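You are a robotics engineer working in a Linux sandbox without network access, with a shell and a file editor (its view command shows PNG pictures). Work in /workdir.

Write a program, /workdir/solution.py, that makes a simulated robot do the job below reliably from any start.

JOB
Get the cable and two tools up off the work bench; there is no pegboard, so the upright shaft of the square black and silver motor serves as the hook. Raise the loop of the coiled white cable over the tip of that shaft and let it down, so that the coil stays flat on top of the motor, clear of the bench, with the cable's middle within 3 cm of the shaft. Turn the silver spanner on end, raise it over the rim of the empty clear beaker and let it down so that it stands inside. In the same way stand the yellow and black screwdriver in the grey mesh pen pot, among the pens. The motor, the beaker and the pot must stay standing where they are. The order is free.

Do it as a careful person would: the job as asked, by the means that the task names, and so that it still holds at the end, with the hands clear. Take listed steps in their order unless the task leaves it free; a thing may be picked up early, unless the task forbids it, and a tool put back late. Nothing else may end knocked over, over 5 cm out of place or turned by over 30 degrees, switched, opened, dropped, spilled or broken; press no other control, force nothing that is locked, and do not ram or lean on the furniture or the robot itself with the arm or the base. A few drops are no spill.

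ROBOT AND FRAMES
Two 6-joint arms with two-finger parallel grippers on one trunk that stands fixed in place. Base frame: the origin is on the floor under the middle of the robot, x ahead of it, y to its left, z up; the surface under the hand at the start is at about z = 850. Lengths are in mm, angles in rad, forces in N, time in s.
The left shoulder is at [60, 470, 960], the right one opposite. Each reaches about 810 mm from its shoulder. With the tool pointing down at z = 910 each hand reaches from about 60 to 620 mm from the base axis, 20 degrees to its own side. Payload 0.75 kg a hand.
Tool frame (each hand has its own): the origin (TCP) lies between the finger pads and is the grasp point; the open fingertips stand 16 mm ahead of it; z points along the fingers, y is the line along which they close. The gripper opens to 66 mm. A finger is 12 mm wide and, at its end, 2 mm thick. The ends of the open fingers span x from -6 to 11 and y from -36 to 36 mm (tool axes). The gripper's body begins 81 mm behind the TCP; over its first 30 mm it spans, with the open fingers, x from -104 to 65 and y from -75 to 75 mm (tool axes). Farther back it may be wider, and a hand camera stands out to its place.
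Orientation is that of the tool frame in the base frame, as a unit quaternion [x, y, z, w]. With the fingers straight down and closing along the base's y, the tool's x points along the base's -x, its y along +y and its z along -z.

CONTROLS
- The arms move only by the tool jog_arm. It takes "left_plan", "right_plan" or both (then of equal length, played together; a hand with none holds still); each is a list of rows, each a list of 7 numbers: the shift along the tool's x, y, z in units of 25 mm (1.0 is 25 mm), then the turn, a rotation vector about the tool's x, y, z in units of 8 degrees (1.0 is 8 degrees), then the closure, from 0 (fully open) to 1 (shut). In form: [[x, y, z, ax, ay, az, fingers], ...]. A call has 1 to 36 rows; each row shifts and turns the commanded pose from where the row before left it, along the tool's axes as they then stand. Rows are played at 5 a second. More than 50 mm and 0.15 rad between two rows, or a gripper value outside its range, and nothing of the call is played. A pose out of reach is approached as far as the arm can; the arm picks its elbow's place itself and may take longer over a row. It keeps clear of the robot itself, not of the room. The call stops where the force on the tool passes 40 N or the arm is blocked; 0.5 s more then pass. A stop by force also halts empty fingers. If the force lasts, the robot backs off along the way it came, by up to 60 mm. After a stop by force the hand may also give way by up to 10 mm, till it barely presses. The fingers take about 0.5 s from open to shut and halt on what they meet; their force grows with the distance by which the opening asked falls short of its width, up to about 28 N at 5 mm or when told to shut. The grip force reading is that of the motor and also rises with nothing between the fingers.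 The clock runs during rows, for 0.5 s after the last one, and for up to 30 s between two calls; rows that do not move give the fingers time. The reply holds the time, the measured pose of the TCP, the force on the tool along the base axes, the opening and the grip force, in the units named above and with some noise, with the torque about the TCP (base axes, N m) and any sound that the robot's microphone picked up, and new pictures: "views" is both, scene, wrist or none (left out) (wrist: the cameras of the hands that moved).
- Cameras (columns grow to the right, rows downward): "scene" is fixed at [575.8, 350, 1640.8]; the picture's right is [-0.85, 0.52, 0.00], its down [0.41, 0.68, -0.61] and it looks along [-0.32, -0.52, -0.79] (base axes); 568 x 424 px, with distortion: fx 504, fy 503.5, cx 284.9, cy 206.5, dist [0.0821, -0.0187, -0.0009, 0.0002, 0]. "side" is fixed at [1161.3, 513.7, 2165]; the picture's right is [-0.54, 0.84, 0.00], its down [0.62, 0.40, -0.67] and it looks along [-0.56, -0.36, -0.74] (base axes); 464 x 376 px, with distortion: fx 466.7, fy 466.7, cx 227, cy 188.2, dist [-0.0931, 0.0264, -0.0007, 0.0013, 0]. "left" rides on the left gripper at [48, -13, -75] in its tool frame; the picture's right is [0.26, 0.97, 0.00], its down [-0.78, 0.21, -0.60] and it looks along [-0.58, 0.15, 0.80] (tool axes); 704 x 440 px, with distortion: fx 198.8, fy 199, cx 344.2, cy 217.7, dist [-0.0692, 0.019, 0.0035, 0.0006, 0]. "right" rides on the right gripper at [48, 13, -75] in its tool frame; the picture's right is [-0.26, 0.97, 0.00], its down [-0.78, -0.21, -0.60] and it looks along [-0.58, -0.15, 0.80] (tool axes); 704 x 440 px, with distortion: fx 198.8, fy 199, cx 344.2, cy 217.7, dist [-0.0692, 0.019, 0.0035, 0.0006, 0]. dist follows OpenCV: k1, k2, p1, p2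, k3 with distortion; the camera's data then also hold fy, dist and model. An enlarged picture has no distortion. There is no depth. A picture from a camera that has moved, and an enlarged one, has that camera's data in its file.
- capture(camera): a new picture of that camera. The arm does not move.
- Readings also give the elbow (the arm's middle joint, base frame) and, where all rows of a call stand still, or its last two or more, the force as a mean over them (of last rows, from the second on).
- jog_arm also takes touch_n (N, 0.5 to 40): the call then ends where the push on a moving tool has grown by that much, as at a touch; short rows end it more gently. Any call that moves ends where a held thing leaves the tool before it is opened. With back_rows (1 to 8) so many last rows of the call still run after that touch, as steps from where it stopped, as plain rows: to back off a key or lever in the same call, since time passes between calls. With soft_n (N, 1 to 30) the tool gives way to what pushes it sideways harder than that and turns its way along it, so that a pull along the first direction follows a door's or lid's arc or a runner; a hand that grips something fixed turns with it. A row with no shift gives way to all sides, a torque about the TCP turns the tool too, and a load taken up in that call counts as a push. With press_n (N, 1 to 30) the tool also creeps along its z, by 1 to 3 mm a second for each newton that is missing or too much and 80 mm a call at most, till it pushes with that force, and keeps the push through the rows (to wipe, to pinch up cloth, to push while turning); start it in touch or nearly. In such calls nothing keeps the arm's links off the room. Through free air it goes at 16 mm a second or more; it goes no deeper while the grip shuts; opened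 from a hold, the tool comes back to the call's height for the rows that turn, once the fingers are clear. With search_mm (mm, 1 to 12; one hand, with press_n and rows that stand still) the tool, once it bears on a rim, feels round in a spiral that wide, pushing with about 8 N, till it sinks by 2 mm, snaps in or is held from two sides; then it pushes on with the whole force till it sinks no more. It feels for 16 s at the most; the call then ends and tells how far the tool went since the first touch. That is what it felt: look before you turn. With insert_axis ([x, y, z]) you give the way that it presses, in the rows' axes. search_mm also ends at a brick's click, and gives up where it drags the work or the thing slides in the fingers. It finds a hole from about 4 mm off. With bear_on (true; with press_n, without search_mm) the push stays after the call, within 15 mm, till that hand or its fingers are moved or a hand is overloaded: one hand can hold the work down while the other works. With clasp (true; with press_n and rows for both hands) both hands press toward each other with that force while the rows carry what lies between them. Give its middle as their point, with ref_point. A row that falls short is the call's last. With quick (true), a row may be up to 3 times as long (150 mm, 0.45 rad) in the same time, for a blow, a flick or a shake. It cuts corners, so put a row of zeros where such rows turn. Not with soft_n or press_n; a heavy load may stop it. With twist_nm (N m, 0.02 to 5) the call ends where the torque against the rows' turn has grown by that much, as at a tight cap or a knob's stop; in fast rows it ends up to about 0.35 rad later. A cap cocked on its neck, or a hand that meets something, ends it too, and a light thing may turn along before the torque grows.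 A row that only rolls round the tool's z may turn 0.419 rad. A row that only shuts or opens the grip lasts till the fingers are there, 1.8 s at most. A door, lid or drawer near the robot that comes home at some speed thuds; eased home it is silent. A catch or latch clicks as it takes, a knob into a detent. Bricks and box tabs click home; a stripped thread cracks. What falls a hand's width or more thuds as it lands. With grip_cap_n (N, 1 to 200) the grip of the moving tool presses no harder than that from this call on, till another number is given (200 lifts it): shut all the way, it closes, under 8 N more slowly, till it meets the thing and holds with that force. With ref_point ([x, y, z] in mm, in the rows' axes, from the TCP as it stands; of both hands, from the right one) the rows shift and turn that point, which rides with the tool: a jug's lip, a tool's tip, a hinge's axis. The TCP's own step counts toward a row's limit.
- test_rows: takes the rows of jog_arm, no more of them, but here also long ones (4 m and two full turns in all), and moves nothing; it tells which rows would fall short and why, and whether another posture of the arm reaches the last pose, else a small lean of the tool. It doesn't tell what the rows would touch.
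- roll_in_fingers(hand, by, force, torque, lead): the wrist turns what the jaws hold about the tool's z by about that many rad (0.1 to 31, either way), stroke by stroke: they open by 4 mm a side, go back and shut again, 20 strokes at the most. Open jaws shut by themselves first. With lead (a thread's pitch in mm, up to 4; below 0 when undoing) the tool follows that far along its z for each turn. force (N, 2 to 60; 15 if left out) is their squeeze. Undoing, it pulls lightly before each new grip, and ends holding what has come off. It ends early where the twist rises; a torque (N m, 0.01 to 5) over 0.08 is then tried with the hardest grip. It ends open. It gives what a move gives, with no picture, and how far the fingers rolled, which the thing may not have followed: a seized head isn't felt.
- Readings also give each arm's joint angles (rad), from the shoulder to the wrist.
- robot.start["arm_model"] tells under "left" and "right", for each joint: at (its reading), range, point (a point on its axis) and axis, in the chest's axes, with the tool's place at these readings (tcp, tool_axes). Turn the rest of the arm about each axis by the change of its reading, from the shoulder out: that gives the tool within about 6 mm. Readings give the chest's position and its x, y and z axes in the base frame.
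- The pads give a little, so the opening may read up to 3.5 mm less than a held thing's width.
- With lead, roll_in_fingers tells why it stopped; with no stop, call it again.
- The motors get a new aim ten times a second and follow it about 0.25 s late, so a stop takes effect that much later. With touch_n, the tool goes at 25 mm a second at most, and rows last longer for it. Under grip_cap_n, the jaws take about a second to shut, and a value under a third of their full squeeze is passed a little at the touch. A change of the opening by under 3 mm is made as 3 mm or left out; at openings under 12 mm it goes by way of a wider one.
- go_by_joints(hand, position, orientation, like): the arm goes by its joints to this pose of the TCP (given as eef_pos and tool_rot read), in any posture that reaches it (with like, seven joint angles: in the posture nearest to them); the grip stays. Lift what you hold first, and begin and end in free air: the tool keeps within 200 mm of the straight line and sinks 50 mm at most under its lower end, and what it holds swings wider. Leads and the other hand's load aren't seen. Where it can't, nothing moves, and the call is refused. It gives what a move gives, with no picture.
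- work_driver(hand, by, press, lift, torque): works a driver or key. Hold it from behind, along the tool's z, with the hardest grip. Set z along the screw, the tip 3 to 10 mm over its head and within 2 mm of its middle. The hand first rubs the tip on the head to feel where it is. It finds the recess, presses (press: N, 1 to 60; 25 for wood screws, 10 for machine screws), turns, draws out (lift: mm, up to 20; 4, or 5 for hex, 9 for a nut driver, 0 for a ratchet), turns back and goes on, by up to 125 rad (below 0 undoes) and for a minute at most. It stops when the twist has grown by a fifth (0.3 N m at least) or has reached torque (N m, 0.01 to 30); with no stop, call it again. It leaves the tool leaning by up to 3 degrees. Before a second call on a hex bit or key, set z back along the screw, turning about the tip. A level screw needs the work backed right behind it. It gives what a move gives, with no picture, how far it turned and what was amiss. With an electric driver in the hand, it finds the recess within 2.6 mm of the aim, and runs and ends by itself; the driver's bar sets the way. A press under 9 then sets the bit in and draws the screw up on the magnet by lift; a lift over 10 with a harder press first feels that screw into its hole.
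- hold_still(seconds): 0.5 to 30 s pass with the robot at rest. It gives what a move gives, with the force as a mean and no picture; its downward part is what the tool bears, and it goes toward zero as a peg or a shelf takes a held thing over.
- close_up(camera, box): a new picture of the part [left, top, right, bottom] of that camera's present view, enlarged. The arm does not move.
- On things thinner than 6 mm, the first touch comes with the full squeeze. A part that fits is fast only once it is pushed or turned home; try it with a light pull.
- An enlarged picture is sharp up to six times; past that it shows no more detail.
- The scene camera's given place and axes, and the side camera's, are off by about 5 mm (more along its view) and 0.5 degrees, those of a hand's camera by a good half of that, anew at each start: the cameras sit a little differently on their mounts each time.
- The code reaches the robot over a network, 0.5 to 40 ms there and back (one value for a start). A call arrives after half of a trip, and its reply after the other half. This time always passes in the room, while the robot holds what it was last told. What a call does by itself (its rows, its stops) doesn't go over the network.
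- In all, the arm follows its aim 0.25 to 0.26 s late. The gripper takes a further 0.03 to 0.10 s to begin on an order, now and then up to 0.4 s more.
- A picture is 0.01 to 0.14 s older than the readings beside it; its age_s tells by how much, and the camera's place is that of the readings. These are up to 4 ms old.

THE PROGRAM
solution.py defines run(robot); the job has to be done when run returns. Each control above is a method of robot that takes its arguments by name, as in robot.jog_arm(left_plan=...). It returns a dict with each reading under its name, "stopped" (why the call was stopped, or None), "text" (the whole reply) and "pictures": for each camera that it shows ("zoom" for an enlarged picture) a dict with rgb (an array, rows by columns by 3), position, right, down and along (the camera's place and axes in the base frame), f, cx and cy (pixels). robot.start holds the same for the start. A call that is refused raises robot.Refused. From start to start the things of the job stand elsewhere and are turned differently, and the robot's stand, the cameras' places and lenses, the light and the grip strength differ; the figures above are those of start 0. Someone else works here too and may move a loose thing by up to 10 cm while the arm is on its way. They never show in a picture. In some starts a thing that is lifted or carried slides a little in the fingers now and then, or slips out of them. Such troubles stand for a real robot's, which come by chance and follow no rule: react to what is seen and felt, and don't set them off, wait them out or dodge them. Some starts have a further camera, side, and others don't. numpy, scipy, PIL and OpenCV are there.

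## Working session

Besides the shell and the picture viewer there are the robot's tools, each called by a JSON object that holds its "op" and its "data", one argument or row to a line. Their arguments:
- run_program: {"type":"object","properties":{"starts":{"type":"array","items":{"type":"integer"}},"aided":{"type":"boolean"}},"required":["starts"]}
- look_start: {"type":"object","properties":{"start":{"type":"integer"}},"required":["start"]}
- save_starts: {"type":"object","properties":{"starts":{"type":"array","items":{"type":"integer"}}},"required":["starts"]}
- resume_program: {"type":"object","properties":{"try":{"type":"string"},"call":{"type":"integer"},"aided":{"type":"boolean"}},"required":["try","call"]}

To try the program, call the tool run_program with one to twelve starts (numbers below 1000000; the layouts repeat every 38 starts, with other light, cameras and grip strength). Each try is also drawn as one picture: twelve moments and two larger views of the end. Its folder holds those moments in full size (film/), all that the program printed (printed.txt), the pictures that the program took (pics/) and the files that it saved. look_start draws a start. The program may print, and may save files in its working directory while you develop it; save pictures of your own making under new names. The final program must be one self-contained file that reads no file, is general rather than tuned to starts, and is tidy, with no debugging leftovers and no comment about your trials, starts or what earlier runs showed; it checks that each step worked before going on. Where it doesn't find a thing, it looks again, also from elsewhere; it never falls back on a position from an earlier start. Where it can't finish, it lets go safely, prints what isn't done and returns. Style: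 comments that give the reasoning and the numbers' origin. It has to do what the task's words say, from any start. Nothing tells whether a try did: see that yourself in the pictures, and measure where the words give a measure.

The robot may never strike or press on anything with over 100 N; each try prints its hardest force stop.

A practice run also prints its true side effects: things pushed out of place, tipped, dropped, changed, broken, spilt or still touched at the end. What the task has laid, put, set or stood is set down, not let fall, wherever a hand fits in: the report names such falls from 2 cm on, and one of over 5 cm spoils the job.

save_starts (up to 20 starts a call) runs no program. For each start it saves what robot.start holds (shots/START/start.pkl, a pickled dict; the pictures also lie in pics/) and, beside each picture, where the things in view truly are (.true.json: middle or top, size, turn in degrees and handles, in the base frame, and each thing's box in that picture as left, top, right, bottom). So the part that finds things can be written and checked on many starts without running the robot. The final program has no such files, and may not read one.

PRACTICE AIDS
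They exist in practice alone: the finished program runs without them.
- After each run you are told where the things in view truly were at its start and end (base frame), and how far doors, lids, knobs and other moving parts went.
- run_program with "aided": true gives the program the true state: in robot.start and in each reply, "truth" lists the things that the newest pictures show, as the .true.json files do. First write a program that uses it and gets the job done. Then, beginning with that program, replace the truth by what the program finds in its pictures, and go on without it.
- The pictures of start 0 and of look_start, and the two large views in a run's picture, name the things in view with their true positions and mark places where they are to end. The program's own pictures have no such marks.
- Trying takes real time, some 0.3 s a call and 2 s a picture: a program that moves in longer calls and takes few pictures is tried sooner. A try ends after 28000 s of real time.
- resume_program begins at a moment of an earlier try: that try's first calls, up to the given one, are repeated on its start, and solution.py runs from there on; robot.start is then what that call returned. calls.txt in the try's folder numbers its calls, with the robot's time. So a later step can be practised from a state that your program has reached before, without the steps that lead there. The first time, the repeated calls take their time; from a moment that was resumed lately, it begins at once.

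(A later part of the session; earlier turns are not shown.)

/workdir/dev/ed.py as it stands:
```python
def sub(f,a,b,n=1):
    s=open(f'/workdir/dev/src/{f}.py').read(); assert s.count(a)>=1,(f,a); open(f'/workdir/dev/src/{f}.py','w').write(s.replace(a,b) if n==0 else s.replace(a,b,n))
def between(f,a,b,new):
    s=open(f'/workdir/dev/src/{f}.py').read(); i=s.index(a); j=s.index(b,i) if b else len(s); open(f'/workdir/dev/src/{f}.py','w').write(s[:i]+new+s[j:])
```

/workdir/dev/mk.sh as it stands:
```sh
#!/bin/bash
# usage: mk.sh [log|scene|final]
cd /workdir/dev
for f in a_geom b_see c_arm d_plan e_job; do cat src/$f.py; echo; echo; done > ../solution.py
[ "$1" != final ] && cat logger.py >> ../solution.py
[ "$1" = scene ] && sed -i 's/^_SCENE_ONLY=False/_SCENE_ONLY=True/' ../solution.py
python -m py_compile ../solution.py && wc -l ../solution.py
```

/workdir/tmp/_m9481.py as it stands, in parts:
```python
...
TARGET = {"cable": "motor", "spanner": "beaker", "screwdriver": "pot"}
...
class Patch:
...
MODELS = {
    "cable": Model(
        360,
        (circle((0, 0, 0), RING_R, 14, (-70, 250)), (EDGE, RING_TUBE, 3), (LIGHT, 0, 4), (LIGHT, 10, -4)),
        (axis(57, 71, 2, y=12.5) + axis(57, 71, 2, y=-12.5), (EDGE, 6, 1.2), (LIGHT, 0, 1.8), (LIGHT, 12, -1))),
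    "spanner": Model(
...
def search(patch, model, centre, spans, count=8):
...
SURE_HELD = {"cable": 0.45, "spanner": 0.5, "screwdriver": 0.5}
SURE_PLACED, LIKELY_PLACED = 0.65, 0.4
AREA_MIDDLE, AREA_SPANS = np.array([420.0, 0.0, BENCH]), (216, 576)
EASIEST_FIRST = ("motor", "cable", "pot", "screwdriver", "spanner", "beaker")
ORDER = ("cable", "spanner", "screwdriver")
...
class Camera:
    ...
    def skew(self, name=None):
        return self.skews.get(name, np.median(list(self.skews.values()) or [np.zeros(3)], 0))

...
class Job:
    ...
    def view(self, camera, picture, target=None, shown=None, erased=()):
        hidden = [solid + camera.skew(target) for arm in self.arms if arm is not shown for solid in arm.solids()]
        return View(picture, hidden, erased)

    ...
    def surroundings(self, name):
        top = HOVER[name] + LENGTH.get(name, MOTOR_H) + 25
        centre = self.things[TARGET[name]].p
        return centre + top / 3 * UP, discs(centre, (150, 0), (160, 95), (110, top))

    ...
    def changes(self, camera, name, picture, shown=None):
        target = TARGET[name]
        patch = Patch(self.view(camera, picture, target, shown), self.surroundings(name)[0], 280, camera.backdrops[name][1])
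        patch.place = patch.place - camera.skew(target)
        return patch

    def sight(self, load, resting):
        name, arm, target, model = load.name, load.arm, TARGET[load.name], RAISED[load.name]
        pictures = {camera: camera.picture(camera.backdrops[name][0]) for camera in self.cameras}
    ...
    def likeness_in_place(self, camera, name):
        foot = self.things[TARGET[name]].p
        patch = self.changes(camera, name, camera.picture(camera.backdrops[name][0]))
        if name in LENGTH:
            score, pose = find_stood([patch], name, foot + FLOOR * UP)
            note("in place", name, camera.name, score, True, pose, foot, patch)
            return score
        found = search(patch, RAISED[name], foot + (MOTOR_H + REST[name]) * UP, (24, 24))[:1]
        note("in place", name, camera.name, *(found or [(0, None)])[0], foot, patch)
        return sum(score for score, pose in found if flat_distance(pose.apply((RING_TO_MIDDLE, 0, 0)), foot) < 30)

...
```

```bash
cd /workdir/dev; python - <<'EOF'
from ed import *
sub('e_job','''        foot = self.things[TARGET[name]].p
        patch = self.changes(camera, name, camera.picture(camera.backdrops[name][0]))
''','''        target = TARGET[name]
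        foot, picture = self.things[target].p, camera.picture(camera.backdrops[name][0])
        plain = Patch(self.view(camera, picture), self.surroundings(name)[0], 280)
        if not any(score > SURE_STANDING for score, _ in search(plain, MODELS[target], foot + camera.skew(target), (40, 40))):
            return 0
        patch = self.changes(camera, name, picture)
''')
sub('e_job','SURE_PLACED, LIKELY_PLACED = 0.65, 0.4\n','SURE_PLACED, LIKELY_PLACED = 0.65, 0.4\nSURE_STANDING = 0.35\n')
EOF
./mk.sh log
```

```text
1354 ../solution.py
```

{"op": "run_program", "data": {
  "starts": [26,22,3,30,34,33,6,7,11,13],
  "aided": true
}}

```text
start 26: the program ran to its end; ended at 318 s after 189 calls; force stops 1, the hardest at 40 N; side effects: none; picture: runs/021_start26/film.png
truly, at the start (base frame, mm): coiled cable middle [290.0, -78.0, 857.0], turned -90.0 degrees; servo motor middle [516.0, -38.0, 897.0], turned 85.0 degrees; spanner middle [316.0, -291.0, 854.0], turned -88.0 degrees; beaker top [407.0, -219.0, 854.0], turned -162.0 degrees; cross screwdriver middle [309.0, 114.0, 865.0], turned -108.0 degrees; pen pot top [435.0, 103.0, 854.0], turned -95.0 degrees; ballpoint pen middle [410.0, 91.0, 924.0], turned -94.0 degrees; lab beaker middle [409.0, -218.0, 897.0], turned -162.0 degrees; ballpoint pen middle [437.0, 131.0, 924.0], turned -95.0 degrees; ballpoint pen middle [458.0, 87.0, 924.0], turned -95.0 degrees; pen pot middle [435.0, 103.0, 899.0], turned -95.0 degrees; turntable switch middle [522.0, -280.0, 905.0], turned to -25.0 degrees (shut -25.0, open 25.0); speed dial middle [528.0, -430.0, 910.0], turned to -50.0 degrees (shut -50.0, open 50.0); wooden ball middle [552.0, 92.0, 879.0], turned -90.0 degrees; blue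 ball middle [552.0, 168.0, 882.0], turned -90.0 degrees; reset button middle [630.0, -165.0, 899.0], slid to -0.0 (shut 0.0, open 4.0)
truly, at the end (base frame, mm): coiled cable middle [513.0, -35.0, 927.0], turned -165.0 degrees; servo motor middle [515.0, -38.0, 897.0], turned 85.0 degrees; spanner middle [419.0, -234.0, 930.0], turned -54.0 degrees; beaker top [407.0, -219.0, 854.0], turned -162.0 degrees; cross screwdriver middle [430.0, 121.0, 941.0], turned -67.0 degrees; pen pot top [435.0, 103.0, 854.0], turned -95.0 degrees; lab beaker middle [408.0, -218.0, 897.0], turned -162.0 degrees; jar lid middle [290.0, 580.0, 949.0], turned -90.0 degrees; ballpoint pen middle [410.0, 91.0, 924.0], turned -94.0 degrees; ballpoint pen middle [440.0, 129.0, 923.0], turned -91.0 degrees; bead jar middle [290.0, 580.0, 901.0], turned -90.0 degrees; hex key middle [360.0, -507.0, 853.0], turned -90.0 degrees; pen pot middle [435.0, 103.0, 899.0], turned -95.0 degrees; ballpoint pen middle [458.0, 87.0, 924.0], turned -95.0 degrees; turntable switch middle [522.0, -280.0, 905.0], turned to -25.0 degrees (shut -25.0, open 25.0); bench scale tare button middle [514.0, 345.0, 869.0], slid to -0.0 (shut 0.0, open 2.0)
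truly, parts that move: turntable switch turns from -25 (shut) to 25 (open) degrees: -25 at the start, -25 to -25 on the way, -25 at the end; speed dial turns from -50 (shut) to 50 (open) degrees: -50 at the start, -50 to -50 on the way, -50 at the end; reset button slides from 0 (shut) to 4 (open) mm: -0 at the start, -0 to -0 on the way, -0 at the end; roll timer switch turns from -25 (shut) to 25 (open) degrees: -25 at the start, -25 to -25 on the way, -25 at the end; bench scale tare button slides from 0 (shut) to 2 (open) mm: -0 at the start, -0 to -0 on the way, -0 at the end; touch meter switch turns from -25 (shut) to 25 (open) degrees: 25 at the start, 25 to 25 on the way, 25 at the end; turntable platter turns from 0 (shut) to 360 (open) degrees: 0 at the start, 0 to 0 on the way, 0 at the end
Setback: the left arm was stopped in row 10 (left hand): the held thing left the tool; the commanded pose is now the measured one.
Setback: the left arm was stopped in row 8 (left hand): the held thing left the tool; the commanded pose is now the measured one.
The cable is in its place at the motor.
The spanner is in its place at the beaker.
The screwdriver is in its place at the pot.

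start 22: the program ran to its end; ended at 328 s after 170 calls; force stops 0; side effects: none; picture: runs/021_start22/film.png
truly, at the start (base frame, mm): coiled cable middle [348.0, -60.0, 857.0], turned -90.0 degrees; servo motor middle [533.0, 21.0, 897.0], turned 82.0 degrees; spanner middle [281.0, -264.0, 854.0], turned 30.0 degrees; cross screwdriver middle [358.0, 333.0, 865.0], turned -88.0 degrees; pen pot top [350.0, 72.0, 854.0], turned -44.0 degrees; ballpoint pen middle [330.0, 92.0, 924.0], turned -44.0 degrees; ballpoint pen middle [377.0, 79.0, 924.0], turned -45.0 degrees; ballpoint pen middle [343.0, 45.0, 924.0], turned -44.0 degrees; pen pot middle [350.0, 72.0, 899.0], turned -44.0 degrees; lab beaker middle [476.0, -168.0, 897.0], turned 120.0 degrees; wooden ball middle [552.0, 143.0, 879.0], turned -90.0 degrees; blue ball middle [552.0, 219.0, 882.0], turned -90.0 degrees; turntable switch middle [522.0, -230.0, 905.0], turned to -25.0 degrees (shut -25.0, open 25.0); red ball middle [552.0, 295.0, 884.0], turned -90.0 degrees; ball tray middle [590.0, 219.0, 863.0], turned -90.0 degrees; grey bench drawer middle [421.0, 236.0, 724.0], slid to 0.0 (shut 0.0, open 330.0)
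truly, at the end (base frame, mm): coiled cable middle [525.0, 27.0, 927.0], turned 150.0 degrees; servo motor middle [533.0, 21.0, 897.0], turned 82.0 degrees; spanner middle [486.0, -183.0, 928.0], turned 132.0 degrees; beaker top [475.0, -166.0, 854.0], turned 120.0 degrees; cross screwdriver middle [348.0, 90.0, 942.0], turned -83.0 degrees; pen pot top [350.0, 72.0, 854.0], turned -45.0 degrees; ballpoint pen middle [329.0, 91.0, 924.0], turned -45.0 degrees; ballpoint pen middle [377.0, 80.0, 924.0], turned -45.0 degrees; hex key middle [360.0, -456.0, 853.0], turned -90.0 degrees; ballpoint pen middle [341.0, 46.0, 924.0], turned -44.0 degrees; pen pot middle [350.0, 72.0, 899.0], turned -45.0 degrees; jar lid middle [290.0, 630.0, 949.0], turned -90.0 degrees; lab beaker middle [476.0, -167.0, 897.0], turned 120.0 degrees; turntable switch middle [522.0, -230.0, 905.0], turned to -25.0 degrees (shut -25.0, open 25.0); speed dial middle [528.0, -380.0, 910.0], turned to -50.0 degrees (shut -50.0, open 50.0); bead jar middle [290.0, 630.0, 901.0], turned -90.0 degrees
truly, parts that move: turntable switch turns from -25 (shut) to 25 (open) degrees: -25 at the start, -25 to -25 on the way, -25 at the end; grey bench drawer slides from 0 (shut) to 330 (open) mm: 0 at the start, 0 to 0 on the way, 0 at the end; roll timer switch turns from -25 (shut) to 25 (open) degrees: -25 at the start, -25 to -25 on the way, -25 at the end; reset button slides from 0 (shut) to 4 (open) mm: -0 at the start, -0 to -0 on the way, -0 at the end; speed dial turns from -50 (shut) to 50 (open) degrees: -50 at the start, -50 to -50 on the way, -50 at the end; bench scale tare button slides from 0 (shut) to 2 (open) mm: -0 at the start, -0 to -0 on the way, -0 at the end; turntable platter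 turns from 0 (shut) to 360 (open) degrees: 0 at the start, 0 to 0 on the way, 0 at the end; touch meter switch turns from -25 (shut) to 25 (open) degrees: 25 at the start, 25 to 25 on the way, 25 at the end
Setback: the hand cannot bring it there.
The cable is in its place at the motor.
The spanner is in its place at the beaker.
The screwdriver is in its place at the pot.

start 3: the program ran to its end; ended at 272 s after 137 calls; force stops 0; side effects: none; picture: runs/021_start3/film.png
truly, at the start (base frame, mm): coiled cable middle [311.0, 1.0, 857.0], turned -90.0 degrees; servo motor middle [455.0, -15.0, 897.0], turned 112.0 degrees; spanner middle [405.0, -193.0, 854.0], turned 172.0 degrees; beaker top [383.0, -297.0, 854.0], turned -117.0 degrees; cross screwdriver middle [321.0, 330.0, 865.0], turned -77.0 degrees; pen pot top [313.0, 117.0, 854.0], turned 87.0 degrees; ballpoint pen middle [338.0, 130.0, 924.0], turned 87.0 degrees; ballpoint pen middle [290.0, 133.0, 924.0], turned 86.0 degrees; ballpoint pen middle [311.0, 89.0, 924.0], turned 87.0 degrees; pen pot middle [313.0, 117.0, 899.0], turned 87.0 degrees; wooden ball middle [516.0, 149.0, 879.0], turned -90.0 degrees; blue ball middle [516.0, 225.0, 882.0], turned -90.0 degrees; red ball middle [516.0, 301.0, 884.0], turned -90.0 degrees; lab beaker middle [384.0, -295.0, 897.0], turned -117.0 degrees; ball tray middle [554.0, 225.0, 863.0], turned -90.0 degrees; turntable switch middle [522.0, -180.0, 905.0], turned to -25.0 degrees (shut -25.0, open 25.0)
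truly, at the end (base frame, mm): coiled cable middle [454.0, -28.0, 927.0], turned -104.0 degrees; servo motor middle [456.0, -15.0, 897.0], turned 112.0 degrees; spanner middle [397.0, -307.0, 929.0], turned 141.0 degrees; beaker top [382.0, -296.0, 854.0], turned -117.0 degrees; cross screwdriver middle [297.0, 109.0, 945.0], turned 69.0 degrees; pen pot top [313.0, 117.0, 854.0], turned 87.0 degrees; ballpoint pen middle [290.0, 133.0, 924.0], turned 86.0 degrees; ballpoint pen middle [338.0, 130.0, 924.0], turned 87.0 degrees; lab beaker middle [383.0, -295.0, 897.0], turned -117.0 degrees; ballpoint pen middle [312.0, 89.0, 924.0], turned 87.0 degrees; pen pot middle [313.0, 117.0, 899.0], turned 87.0 degrees; hex key middle [324.0, -450.0, 853.0], turned -90.0 degrees; red ball middle [516.0, 301.0, 884.0], turned -90.0 degrees; speed dial middle [528.0, -330.0, 910.0], turned to -50.0 degrees (shut -50.0, open 50.0); blue ball middle [516.0, 225.0, 882.0], turned -90.0 degrees; turntable switch middle [522.0, -180.0, 905.0], turned to -25.0 degrees (shut -25.0, open 25.0)
truly, parts that move: turntable switch turns from -25 (shut) to 25 (open) degrees: -25 at the start, -25 to -25 on the way, -25 at the end; speed dial turns from -50 (shut) to 50 (open) degrees: -50 at the start, -50 to -50 on the way, -50 at the end; reset button slides from 0 (shut) to 4 (open) mm: -0 at the start, -0 to -0 on the way, -0 at the end; roll timer switch turns from -25 (shut) to 25 (open) degrees: -25 at the start, -25 to -25 on the way, -25 at the end; touch meter switch turns from -25 (shut) to 25 (open) degrees: 25 at the start, 25 to 25 on the way, 25 at the end; turntable platter turns from 0 (shut) to 360 (open) degrees: 0 at the start, 0 to 0 on the way, 0 at the end;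 zero button slides from 0 (shut) to 4 (open) mm: -0 at the start, -0 to -0 on the way, -0 at the end; bench scale tare button slides from 0 (shut) to 2 (open) mm: -0 at the start, -0 to -0 on the way, -0 at the end
The cable is in its place at the motor.
The spanner is in its place at the beaker.
The screwdriver is in its place at the pot.

start 30: the program ran to its end; ended at 235 s after 131 calls; force stops 0; side effects: none; picture: runs/021_start30/film.png
truly, at the start (base frame, mm): coiled cable middle [470.0, -169.0, 857.0], turned -90.0 degrees; servo motor middle [558.0, -197.0, 897.0], turned -39.0 degrees; spanner middle [350.0, -302.0, 854.0], turned -176.0 degrees; beaker top [407.0, -428.0, 854.0], turned 153.0 degrees; cross screwdriver middle [384.0, 111.0, 865.0], turned -10.0 degrees; pen pot top [423.0, -24.0, 854.0], turned -70.0 degrees; ballpoint pen middle [414.0, 2.0, 924.0], turned -70.0 degrees; ballpoint pen middle [405.0, -46.0, 924.0], turned -70.0 degrees; ballpoint pen middle [450.0, -30.0, 924.0], turned -71.0 degrees; pen pot middle [423.0, -24.0, 899.0], turned -70.0 degrees; lab beaker middle [409.0, -429.0, 897.0], turned 153.0 degrees; blue ball middle [552.0, 51.0, 882.0], turned -90.0 degrees; wooden ball middle [552.0, -25.0, 879.0], turned -90.0 degrees; red ball middle [552.0, 127.0, 884.0], turned -90.0 degrees; turntable switch middle [522.0, -280.0, 905.0], turned to -25.0 degrees (shut -25.0, open 25.0); ball tray middle [590.0, 52.0, 863.0], turned -90.0 degrees
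truly, at the end (base frame, mm): coiled cable middle [550.0, -205.0, 927.0], turned -123.0 degrees; servo motor middle [558.0, -197.0, 897.0], turned -39.0 degrees; spanner middle [409.0, -447.0, 929.0], turned 100.0 degrees; beaker top [407.0, -428.0, 854.0], turned 153.0 degrees; cross screwdriver middle [406.0, -15.0, 944.0], turned 18.0 degrees; pen pot top [423.0, -24.0, 854.0], turned -71.0 degrees; jar lid middle [290.0, 580.0, 949.0], turned -90.0 degrees; lab beaker middle [408.0, -429.0, 897.0], turned 153.0 degrees; bead jar middle [290.0, 580.0, 901.0], turned -90.0 degrees; ballpoint pen middle [405.0, -46.0, 924.0], turned -70.0 degrees; turntable switch middle [522.0, -280.0, 905.0], turned to -25.0 degrees (shut -25.0, open 25.0); chequered calibration board middle [420.0, 580.0, 913.0], turned -90.0 degrees; ballpoint pen middle [414.0, 2.0, 924.0], turned -71.0 degrees; speed dial middle [528.0, -430.0, 910.0], turned to -50.0 degrees (shut -50.0, open 50.0); ballpoint pen middle [451.0, -26.0, 924.0], turned -71.0 degrees; pen pot middle [423.0, -24.0, 899.0], turned -71.0 degrees
truly, parts that move: turntable switch turns from -25 (shut) to 25 (open) degrees: -25 at the start, -25 to -25 on the way, -25 at the end; speed dial turns from -50 (shut) to 50 (open) degrees: -50 at the start, -50 to -50 on the way, -50 at the end; bench scale tare button slides from 0 (shut) to 2 (open) mm: -0 at the start, -0 to -0 on the way, -0 at the end; reset button slides from 0 (shut) to 4 (open) mm: -0 at the start, -0 to -0 on the way, -0 at the end; roll timer switch turns from -25 (shut) to 25 (open) degrees: -25 at the start, -25 to -25 on the way, -25 at the end; turntable platter turns from 0 (shut) to 360 (open) degrees: 0 at the start, 0 to 0 on the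 way, 0 at the end; touch meter switch turns from -25 (shut) to 25 (open) degrees: 25 at the start, 25 to 25 on the way, 25 at the end; zero button slides from 0 (shut) to 4 (open) mm: -0 at the start, -0 to -0 on the way, -0 at the end
The cable is in its place at the motor.
The spanner is in its place at the beaker.
The screwdriver is in its place at the pot.

start 34: the program ran to its end; ended at 264 s after 148 calls; force stops 0; side effects: none; picture: runs/021_start34/film.png
truly, at the start (base frame, mm): coiled cable middle [271.0, -85.0, 857.0], turned -90.0 degrees; servo motor middle [384.0, -88.0, 897.0], turned -176.0 degrees; spanner middle [344.0, -265.0, 854.0], turned -114.0 degrees; beaker top [386.0, -448.0, 854.0], turned 115.0 degrees; cross screwdriver middle [275.0, 178.0, 865.0], turned -78.0 degrees; pen pot top [483.0, -65.0, 854.0], turned 104.0 degrees; ballpoint pen middle [456.0, -57.0, 924.0], turned 103.0 degrees; ballpoint pen middle [503.0, -46.0, 924.0], turned 104.0 degrees; wooden ball middle [482.0, 49.0, 879.0], turned -90.0 degrees; ballpoint pen middle [490.0, -93.0, 924.0], turned 104.0 degrees; pen pot middle [483.0, -65.0, 899.0], turned 104.0 degrees; blue ball middle [482.0, 125.0, 882.0], turned -90.0 degrees; red ball middle [482.0, 201.0, 884.0], turned -90.0 degrees; ball tray middle [520.0, 125.0, 863.0], turned -90.0 degrees; steel ball middle [558.0, 125.0, 874.0], turned -90.0 degrees; turntable switch middle [522.0, -280.0, 905.0], turned to -25.0 degrees (shut -25.0, open 25.0)
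truly, at the end (base frame, mm): coiled cable middle [372.0, -92.0, 927.0], turned -149.0 degrees; servo motor middle [384.0, -88.0, 897.0], turned -176.0 degrees; spanner middle [395.0, -466.0, 928.0], turned 124.0 degrees; beaker top [386.0, -448.0, 854.0], turned 115.0 degrees; cross screwdriver middle [488.0, -50.0, 944.0], turned -126.0 degrees; pen pot top [483.0, -65.0, 854.0], turned 103.0 degrees; lab beaker middle [386.0, -449.0, 897.0], turned 115.0 degrees; jar lid middle [290.0, 580.0, 949.0], turned -90.0 degrees; bead jar middle [290.0, 580.0, 901.0], turned -90.0 degrees; red ball middle [482.0, 201.0, 884.0], turned -90.0 degrees; hex key middle [290.0, -550.0, 853.0], turned -90.0 degrees; turntable switch middle [522.0, -280.0, 905.0], turned to -25.0 degrees (shut -25.0, open 25.0); ballpoint pen middle [457.0, -55.0, 924.0], turned 103.0 degrees; blue ball middle [482.0, 125.0, 882.0], turned -90.0 degrees; bench scale tare button middle [514.0, 345.0, 869.0], slid to -0.0 (shut 0.0, open 2.0); ballpoint pen middle [473.0, -72.0, 915.0], turned 124.0 degrees
truly, parts that move: turntable switch turns from -25 (shut) to 25 (open) degrees: -25 at the start, -25 to -25 on the way, -25 at the end; speed dial turns from -50 (shut) to 50 (open) degrees: -50 at the start, -50 to -50 on the way, -50 at the end; bench scale tare button slides from 0 (shut) to 2 (open) mm: -0 at the start, -0 to -0 on the way, -0 at the end; grey bench drawer slides from 0 (shut) to 330 (open) mm: 0 at the start, 0 to 0 on the way, 0 at the end; roll timer switch turns from -25 (shut) to 25 (open) degrees: -25 at the start, -25 to -25 on the way, -25 at the end; reset button slides from 0 (shut) to 4 (open) mm: -0 at the start, -0 to -0 on the way, -0 at the end; touch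 meter switch turns from -25 (shut) to 25 (open) degrees: 25 at the start, 25 to 25 on the way, 25 at the end; turntable platter turns from 0 (shut) to 360 (open) degrees: 0 at the start, 0 to 0 on the way, 0 at the end
The cable is in its place at the motor.
The spanner is in its place at the beaker.
The screwdriver is in its place at the pot.

start 33: the program ran to its end; ended at 243 s after 153 calls; force stops 0; side effects: none; picture: runs/021_start33/film.png
truly, at the start (base frame, mm): coiled cable middle [401.0, 43.0, 857.0], turned -90.0 degrees; servo motor middle [453.0, -123.0, 897.0], turned -176.0 degrees; spanner middle [276.0, -332.0, 854.0], turned -87.0 degrees; beaker top [386.0, -296.0, 854.0], turned 32.0 degrees; cross screwdriver middle [257.0, 189.0, 865.0], turned 89.0 degrees; pen pot top [382.0, 161.0, 854.0], turned 178.0 degrees; ballpoint pen middle [367.0, 137.0, 924.0], turned 178.0 degrees; ballpoint pen middle [369.0, 186.0, 924.0], turned 179.0 degrees; lab beaker middle [384.0, -297.0, 897.0], turned 32.0 degrees; ballpoint pen middle [410.0, 160.0, 924.0], turned 178.0 degrees; pen pot middle [382.0, 161.0, 899.0], turned 178.0 degrees; turntable switch middle [522.0, -230.0, 905.0], turned to -25.0 degrees (shut -25.0, open 25.0); speed dial middle [528.0, -380.0, 910.0], turned to -50.0 degrees (shut -50.0, open 50.0); wooden ball middle [505.0, 99.0, 879.0], turned -90.0 degrees; blue ball middle [505.0, 175.0, 882.0], turned -90.0 degrees; red ball middle [505.0, 251.0, 884.0], turned -90.0 degrees
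truly, at the end (base frame, mm): coiled cable middle [444.0, -135.0, 927.0], turned -104.0 degrees; servo motor middle [453.0, -123.0, 897.0], turned -175.0 degrees; spanner middle [381.0, -278.0, 929.0], turned -63.0 degrees; beaker top [386.0, -296.0, 854.0], turned 32.0 degrees; cross screwdriver middle [389.0, 181.0, 944.0], turned -155.0 degrees; pen pot top [382.0, 161.0, 854.0], turned 178.0 degrees; ballpoint pen middle [368.0, 185.0, 924.0], turned 179.0 degrees; lab beaker middle [384.0, -296.0, 897.0], turned 32.0 degrees; ballpoint pen middle [367.0, 137.0, 924.0], turned 178.0 degrees; ballpoint pen middle [410.0, 160.0, 924.0], turned 178.0 degrees; pen pot middle [382.0, 161.0, 899.0], turned 178.0 degrees; hex key middle [313.0, -500.0, 853.0], turned -90.0 degrees; jar lid middle [290.0, 630.0, 949.0], turned -90.0 degrees; turntable switch middle [522.0, -230.0, 905.0], turned to -25.0 degrees (shut -25.0, open 25.0); speed dial middle [528.0, -380.0, 910.0], turned to -50.0 degrees (shut -50.0, open 50.0); red ball middle [505.0, 251.0, 884.0], turned -90.0 degrees
truly, parts that move: turntable switch turns from -25 (shut) to 25 (open) degrees: -25 at the start, -25 to -25 on the way, -25 at the end; speed dial turns from -50 (shut) to 50 (open) degrees: -50 at the start, -50 to -50 on the way, -50 at the end; reset button slides from 0 (shut) to 4 (open) mm: -0 at the start, -0 to -0 on the way, -0 at the end; roll timer switch turns from -25 (shut) to 25 (open) degrees: -25 at the start, -25 to -25 on the way, -25 at the end; grey bench drawer slides from 0 (shut) to 330 (open) mm: 0 at the start, 0 to 0 on the way, 0 at the end; touch meter switch turns from -25 (shut) to 25 (open) degrees: 25 at the start, 25 to 25 on the way, 25 at the end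; turntable platter turns from 0 (shut) to 360 (open) degrees: 0 at the start, 0 to 0 on the way, 0 at the end
The cable is in its place at the motor.
The spanner is in its place at the beaker.
The screwdriver is in its place at the pot.

start 6: the program ran to its end; ended at 296 s after 158 calls; force stops 0; side effects: none; picture: runs/021_start6/film.png
truly, at the start (base frame, mm): coiled cable middle [252.0, -47.0, 857.0], turned -90.0 degrees; servo motor middle [425.0, -121.0, 897.0], turned -48.0 degrees; spanner middle [276.0, -224.0, 854.0], turned 84.0 degrees; beaker top [402.0, -278.0, 854.0], turned -3.0 degrees; cross screwdriver middle [305.0, 217.0, 865.0], turned 110.0 degrees; pen pot top [346.0, 45.0, 854.0], turned 92.0 degrees; ballpoint pen middle [322.0, 59.0, 924.0], turned 91.0 degrees; ballpoint pen middle [347.0, 17.0, 924.0], turned 92.0 degrees; ballpoint pen middle [370.0, 60.0, 924.0], turned 92.0 degrees; pen pot middle [346.0, 45.0, 899.0], turned 92.0 degrees; lab beaker middle [400.0, -278.0, 897.0], turned -3.0 degrees; wooden ball middle [470.0, 99.0, 879.0], turned -90.0 degrees; blue ball middle [470.0, 175.0, 882.0], turned -90.0 degrees; turntable switch middle [522.0, -230.0, 905.0], turned to -25.0 degrees (shut -25.0, open 25.0); ball tray middle [508.0, 175.0, 863.0], turned -90.0 degrees; red ball middle [470.0, 251.0, 884.0], turned -90.0 degrees
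truly, at the end (base frame, mm): coiled cable middle [423.0, -133.0, 927.0], turned -88.0 degrees; servo motor middle [427.0, -121.0, 897.0], turned -48.0 degrees; spanner middle [409.0, -296.0, 929.0], turned 113.0 degrees; beaker top [402.0, -278.0, 854.0], turned -3.0 degrees; cross screwdriver middle [336.0, 62.0, 941.0], turned -49.0 degrees; pen pot top [346.0, 45.0, 854.0], turned 92.0 degrees; lab beaker middle [400.0, -278.0, 897.0], turned -3.0 degrees; ballpoint pen middle [327.0, 45.0, 919.0], turned 110.0 degrees; hex key middle [278.0, -500.0, 853.0], turned -90.0 degrees; ballpoint pen middle [370.0, 60.0, 924.0], turned 92.0 degrees; red ball middle [470.0, 251.0, 884.0], turned -90.0 degrees; ballpoint pen middle [346.0, 17.0, 924.0], turned 92.0 degrees; pen pot middle [346.0, 45.0, 899.0], turned 92.0 degrees; jar lid middle [290.0, 630.0, 949.0], turned -90.0 degrees; blue ball middle [470.0, 175.0, 882.0], turned -90.0 degrees; turntable switch middle [522.0, -230.0, 905.0], turned to -25.0 degrees (shut -25.0, open 25.0)
truly, parts that move: turntable switch turns from -25 (shut) to 25 (open) degrees: -25 at the start, -25 to -25 on the way, -25 at the end; speed dial turns from -50 (shut) to 50 (open) degrees: -50 at the start, -50 to -50 on the way, -50 at the end; grey bench drawer slides from 0 (shut) to 330 (open) mm: 0 at the start, 0 to 0 on the way, 0 at the end; roll timer switch turns from -25 (shut) to 25 (open) degrees: -25 at the start, -25 to -25 on the way, -25 at the end; reset button slides from 0 (shut) to 4 (open) mm: -0 at the start, -0 to -0 on the way, -0 at the end; touch meter switch turns from -25 (shut) to 25 (open) degrees: 25 at the start, 25 to 25 on the way, 25 at the end; turntable platter turns from 0 (shut) to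 360 (open) degrees: 0 at the start, 0 to 0 on the way, 0 at the end
Setback: the right arm was stopped in row 10 (right hand): the held thing left the tool; the commanded pose is now the measured one.
The cable is in its place at the motor.
The spanner is in its place at the beaker.
The screwdriver is in its place at the pot.

start 7: the program ran to its end; ended at 234 s after 131 calls; force stops 0; side effects: none; picture: runs/021_start7/film.png
truly, at the start (base frame, mm): coiled cable middle [349.0, 42.0, 857.0], turned -90.0 degrees; servo motor middle [451.0, -55.0, 897.0], turned 36.0 degrees; spanner middle [264.0, -344.0, 854.0], turned -93.0 degrees; beaker top [416.0, -235.0, 854.0], turned -24.0 degrees; cross screwdriver middle [266.0, 195.0, 865.0], turned -97.0 degrees; pen pot top [415.0, 174.0, 854.0], turned -144.0 degrees; ballpoint pen middle [418.0, 146.0, 924.0], turned -145.0 degrees; ballpoint pen middle [389.0, 185.0, 924.0], turned -144.0 degrees; ballpoint pen middle [438.0, 191.0, 924.0], turned -144.0 degrees; pen pot middle [415.0, 174.0, 899.0], turned -144.0 degrees; lab beaker middle [414.0, -234.0, 897.0], turned -24.0 degrees; turntable switch middle [522.0, -280.0, 905.0], turned to -25.0 degrees (shut -25.0, open 25.0); wooden ball middle [552.0, 80.0, 879.0], turned -90.0 degrees; blue ball middle [552.0, 156.0, 882.0], turned -90.0 degrees; red ball middle [552.0, 232.0, 884.0], turned -90.0 degrees; ball tray middle [590.0, 156.0, 863.0], turned -90.0 degrees
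truly, at the end (base frame, mm): coiled cable middle [447.0, -64.0, 927.0], turned -105.0 degrees; servo motor middle [451.0, -55.0, 897.0], turned 36.0 degrees; spanner middle [435.0, -241.0, 929.0], turned 154.0 degrees; cross screwdriver middle [404.0, 188.0, 940.0], turned -60.0 degrees; pen pot top [417.0, 172.0, 854.0], turned -144.0 degrees; ballpoint pen middle [394.0, 184.0, 923.0], turned -123.0 degrees; lab beaker middle [415.0, -234.0, 897.0], turned -24.0 degrees; jar lid middle [290.0, 580.0, 949.0], turned -90.0 degrees; ballpoint pen middle [439.0, 189.0, 924.0], turned -144.0 degrees; ballpoint pen middle [419.0, 144.0, 924.0], turned -144.0 degrees; pen pot middle [417.0, 172.0, 899.0], turned -144.0 degrees; bead jar middle [290.0, 580.0, 901.0], turned -90.0 degrees; hex key middle [360.0, -519.0, 853.0], turned -90.0 degrees; turntable switch middle [522.0, -280.0, 905.0], turned to -25.0 degrees (shut -25.0, open 25.0); chequered calibration board middle [420.0, 580.0, 913.0], turned -90.0 degrees; bench scale tare button middle [514.0, 345.0, 869.0], slid to -0.0 (shut 0.0, open 2.0)
truly, parts that move: turntable switch turns from -25 (shut) to 25 (open) degrees: -25 at the start, -25 to -25 on the way, -25 at the end; speed dial turns from -50 (shut) to 50 (open) degrees: -50 at the start, -50 to -50 on the way, -50 at the end; reset button slides from 0 (shut) to 4 (open) mm: -0 at the start, -0 to -0 on the way, -0 at the end; bench scale tare button slides from 0 (shut) to 2 (open) mm: -0 at the start, -0 to -0 on the way, -0 at the end; roll timer switch turns from -25 (shut) to 25 (open) degrees: -25 at the start, -25 to -25 on the way, -25 at the end; grey bench drawer slides from 0 (shut) to 330 (open) mm: 0 at the start, 0 to 0 on the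 way, 0 at the end; turntable platter turns from 0 (shut) to 360 (open) degrees: 0 at the start, 0 to 0 on the way, 0 at the end
The cable is in its place at the motor.
The spanner is in its place at the beaker.
The screwdriver is in its place at the pot.

start 11: the program ran to its end; ended at 253 s after 143 calls; force stops 0; side effects: none; picture: runs/021_start11/film.png
truly, at the start (base frame, mm): coiled cable middle [295.0, -26.0, 857.0], turned -90.0 degrees; servo motor middle [520.0, -77.0, 897.0], turned -57.0 degrees; spanner middle [347.0, -155.0, 854.0], turned 176.0 degrees; beaker top [484.0, -232.0, 854.0], turned 13.0 degrees; cross screwdriver middle [406.0, 318.0, 865.0], turned -126.0 degrees; pen pot top [483.0, 114.0, 854.0], turned -74.0 degrees; ballpoint pen middle [464.0, 94.0, 924.0], turned -74.0 degrees; ballpoint pen middle [475.0, 141.0, 924.0], turned -74.0 degrees; lab beaker middle [482.0, -232.0, 897.0], turned 13.0 degrees; pen pot middle [483.0, 114.0, 899.0], turned -74.0 degrees; ballpoint pen middle [510.0, 107.0, 924.0], turned -75.0 degrees; turntable switch middle [572.0, -180.0, 905.0], turned to -25.0 degrees (shut -25.0, open 25.0); speed dial middle [578.0, -330.0, 910.0], turned to -50.0 degrees (shut -50.0, open 50.0); hex key middle [410.0, -422.0, 853.0], turned -90.0 degrees; wooden ball middle [602.0, 177.0, 879.0], turned -90.0 degrees; reset button middle [680.0, -65.0, 899.0], slid to -0.0 (shut 0.0, open 4.0)
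truly, at the end (base frame, mm): coiled cable middle [512.0, -75.0, 927.0], turned 160.0 degrees; servo motor middle [520.0, -77.0, 897.0], turned -57.0 degrees; spanner middle [496.0, -246.0, 929.0], turned 134.0 degrees; beaker top [484.0, -232.0, 854.0], turned 13.0 degrees; cross screwdriver middle [475.0, 94.0, 940.0], turned 72.0 degrees; pen pot top [483.0, 114.0, 854.0], turned -74.0 degrees; hex key middle [410.0, -422.0, 853.0], turned -90.0 degrees; ballpoint pen middle [474.0, 141.0, 924.0], turned -75.0 degrees; lab beaker middle [483.0, -232.0, 897.0], turned 13.0 degrees; ballpoint pen middle [463.0, 96.0, 923.0], turned -78.0 degrees; pen pot middle [483.0, 114.0, 899.0], turned -74.0 degrees; ballpoint pen middle [510.0, 107.0, 924.0], turned -75.0 degrees; jar lid middle [340.0, 680.0, 949.0], turned -90.0 degrees
truly, parts that move: turntable switch turns from -25 (shut) to 25 (open) degrees: -25 at the start, -25 to -25 on the way, -25 at the end; speed dial turns from -50 (shut) to 50 (open) degrees: -50 at the start, -50 to -50 on the way, -50 at the end; reset button slides from 0 (shut) to 4 (open) mm: -0 at the start, -0 to -0 on the way, -0 at the end; roll timer switch turns from -25 (shut) to 25 (open) degrees: -25 at the start, -25 to -25 on the way, -25 at the end; grey bench drawer slides from 0 (shut) to 330 (open) mm: 0 at the start, 0 to 0 on the way, 0 at the end; turntable platter turns from 0 (shut) to 360 (open) degrees: 0 at the start, 0 to 0 on the way, 0 at the end; bench scale tare button slides from 0 (shut) to 2 (open) mm: -0 at the start, -0 to -0 on the way, -0 at the end
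The cable is in its place at the motor.
The spanner is in its place at the beaker.
The screwdriver is in its place at the pot.

start 13: the program ran to its end; ended at 330 s after 191 calls; force stops 0; side effects: none; picture: runs/021_start13/film.png
truly, at the start (base frame, mm): coiled cable middle [383.0, -86.0, 857.0], turned -90.0 degrees; servo motor middle [498.0, 6.0, 897.0], turned 51.0 degrees; spanner middle [263.0, -219.0, 854.0], turned 101.0 degrees; beaker top [455.0, -227.0, 854.0], turned -7.0 degrees; cross screwdriver middle [338.0, 313.0, 865.0], turned 7.0 degrees; pen pot top [414.0, 217.0, 854.0], turned 61.0 degrees; ballpoint pen middle [400.0, 192.0, 924.0], turned 61.0 degrees; ballpoint pen middle [400.0, 241.0, 924.0], turned 61.0 degrees; ballpoint pen middle [442.0, 218.0, 924.0], turned 62.0 degrees; lab beaker middle [453.0, -227.0, 897.0], turned -7.0 degrees; pen pot middle [414.0, 217.0, 899.0], turned 61.0 degrees; turntable switch middle [522.0, -230.0, 905.0], turned to -25.0 degrees (shut -25.0, open 25.0); blue ball middle [552.0, 207.0, 882.0], turned -90.0 degrees; wooden ball middle [552.0, 131.0, 879.0], turned -90.0 degrees; red ball middle [552.0, 283.0, 884.0], turned -90.0 degrees; speed dial middle [528.0, -380.0, 910.0], turned to -50.0 degrees (shut -50.0, open 50.0)
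truly, at the end (base frame, mm): coiled cable middle [560.0, 18.0, 927.0], turned -120.0 degrees; servo motor middle [567.0, 24.0, 897.0], turned 48.0 degrees; spanner middle [470.0, -237.0, 929.0], turned 152.0 degrees; beaker top [455.0, -227.0, 854.0], turned -8.0 degrees; cross screwdriver middle [398.0, 216.0, 945.0], turned 47.0 degrees; pen pot top [415.0, 217.0, 854.0], turned 61.0 degrees; ballpoint pen middle [401.0, 241.0, 924.0], turned 60.0 degrees; ballpoint pen middle [401.0, 192.0, 924.0], turned 61.0 degrees; ballpoint pen middle [443.0, 218.0, 924.0], turned 61.0 degrees; pen pot middle [415.0, 217.0, 899.0], turned 61.0 degrees; lab beaker middle [453.0, -226.0, 897.0], turned -8.0 degrees; hex key middle [360.0, -468.0, 853.0], turned -90.0 degrees; jar lid middle [290.0, 630.0, 949.0], turned -90.0 degrees; turntable switch middle [522.0, -230.0, 905.0], turned to -25.0 degrees (shut -25.0, open 25.0); speed dial middle [528.0, -380.0, 910.0], turned to -50.0 degrees (shut -50.0, open 50.0); bead jar middle [290.0, 630.0, 901.0], turned -90.0 degrees
truly, parts that move: turntable switch turns from -25 (shut) to 25 (open) degrees: -25 at the start, -25 to -25 on the way, -25 at the end; speed dial turns from -50 (shut) to 50 (open) degrees: -50 at the start, -50 to -50 on the way, -50 at the end; reset button slides from 0 (shut) to 4 (open) mm: -0 at the start, -0 to -0 on the way, -0 at the end; roll timer switch turns from -25 (shut) to 25 (open) degrees: -25 at the start, -25 to -25 on the way, -25 at the end; touch meter switch turns from -25 (shut) to 25 (open) degrees: 25 at the start, 25 to 25 on the way, 25 at the end; turntable platter turns from 0 (shut) to 360 (open) degrees: 0 at the start, 0 to 0 on the way, 0 at the end; bench scale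 tare button slides from 0 (shut) to 2 (open) mm: -0 at the start, -0 to -0 on the way, -0 at the end
Setback: the hand cannot bring it there.
The cable is in its place at the motor.
The spanner is in its place at the beaker.
The screwdriver is in its place at the pot.
```

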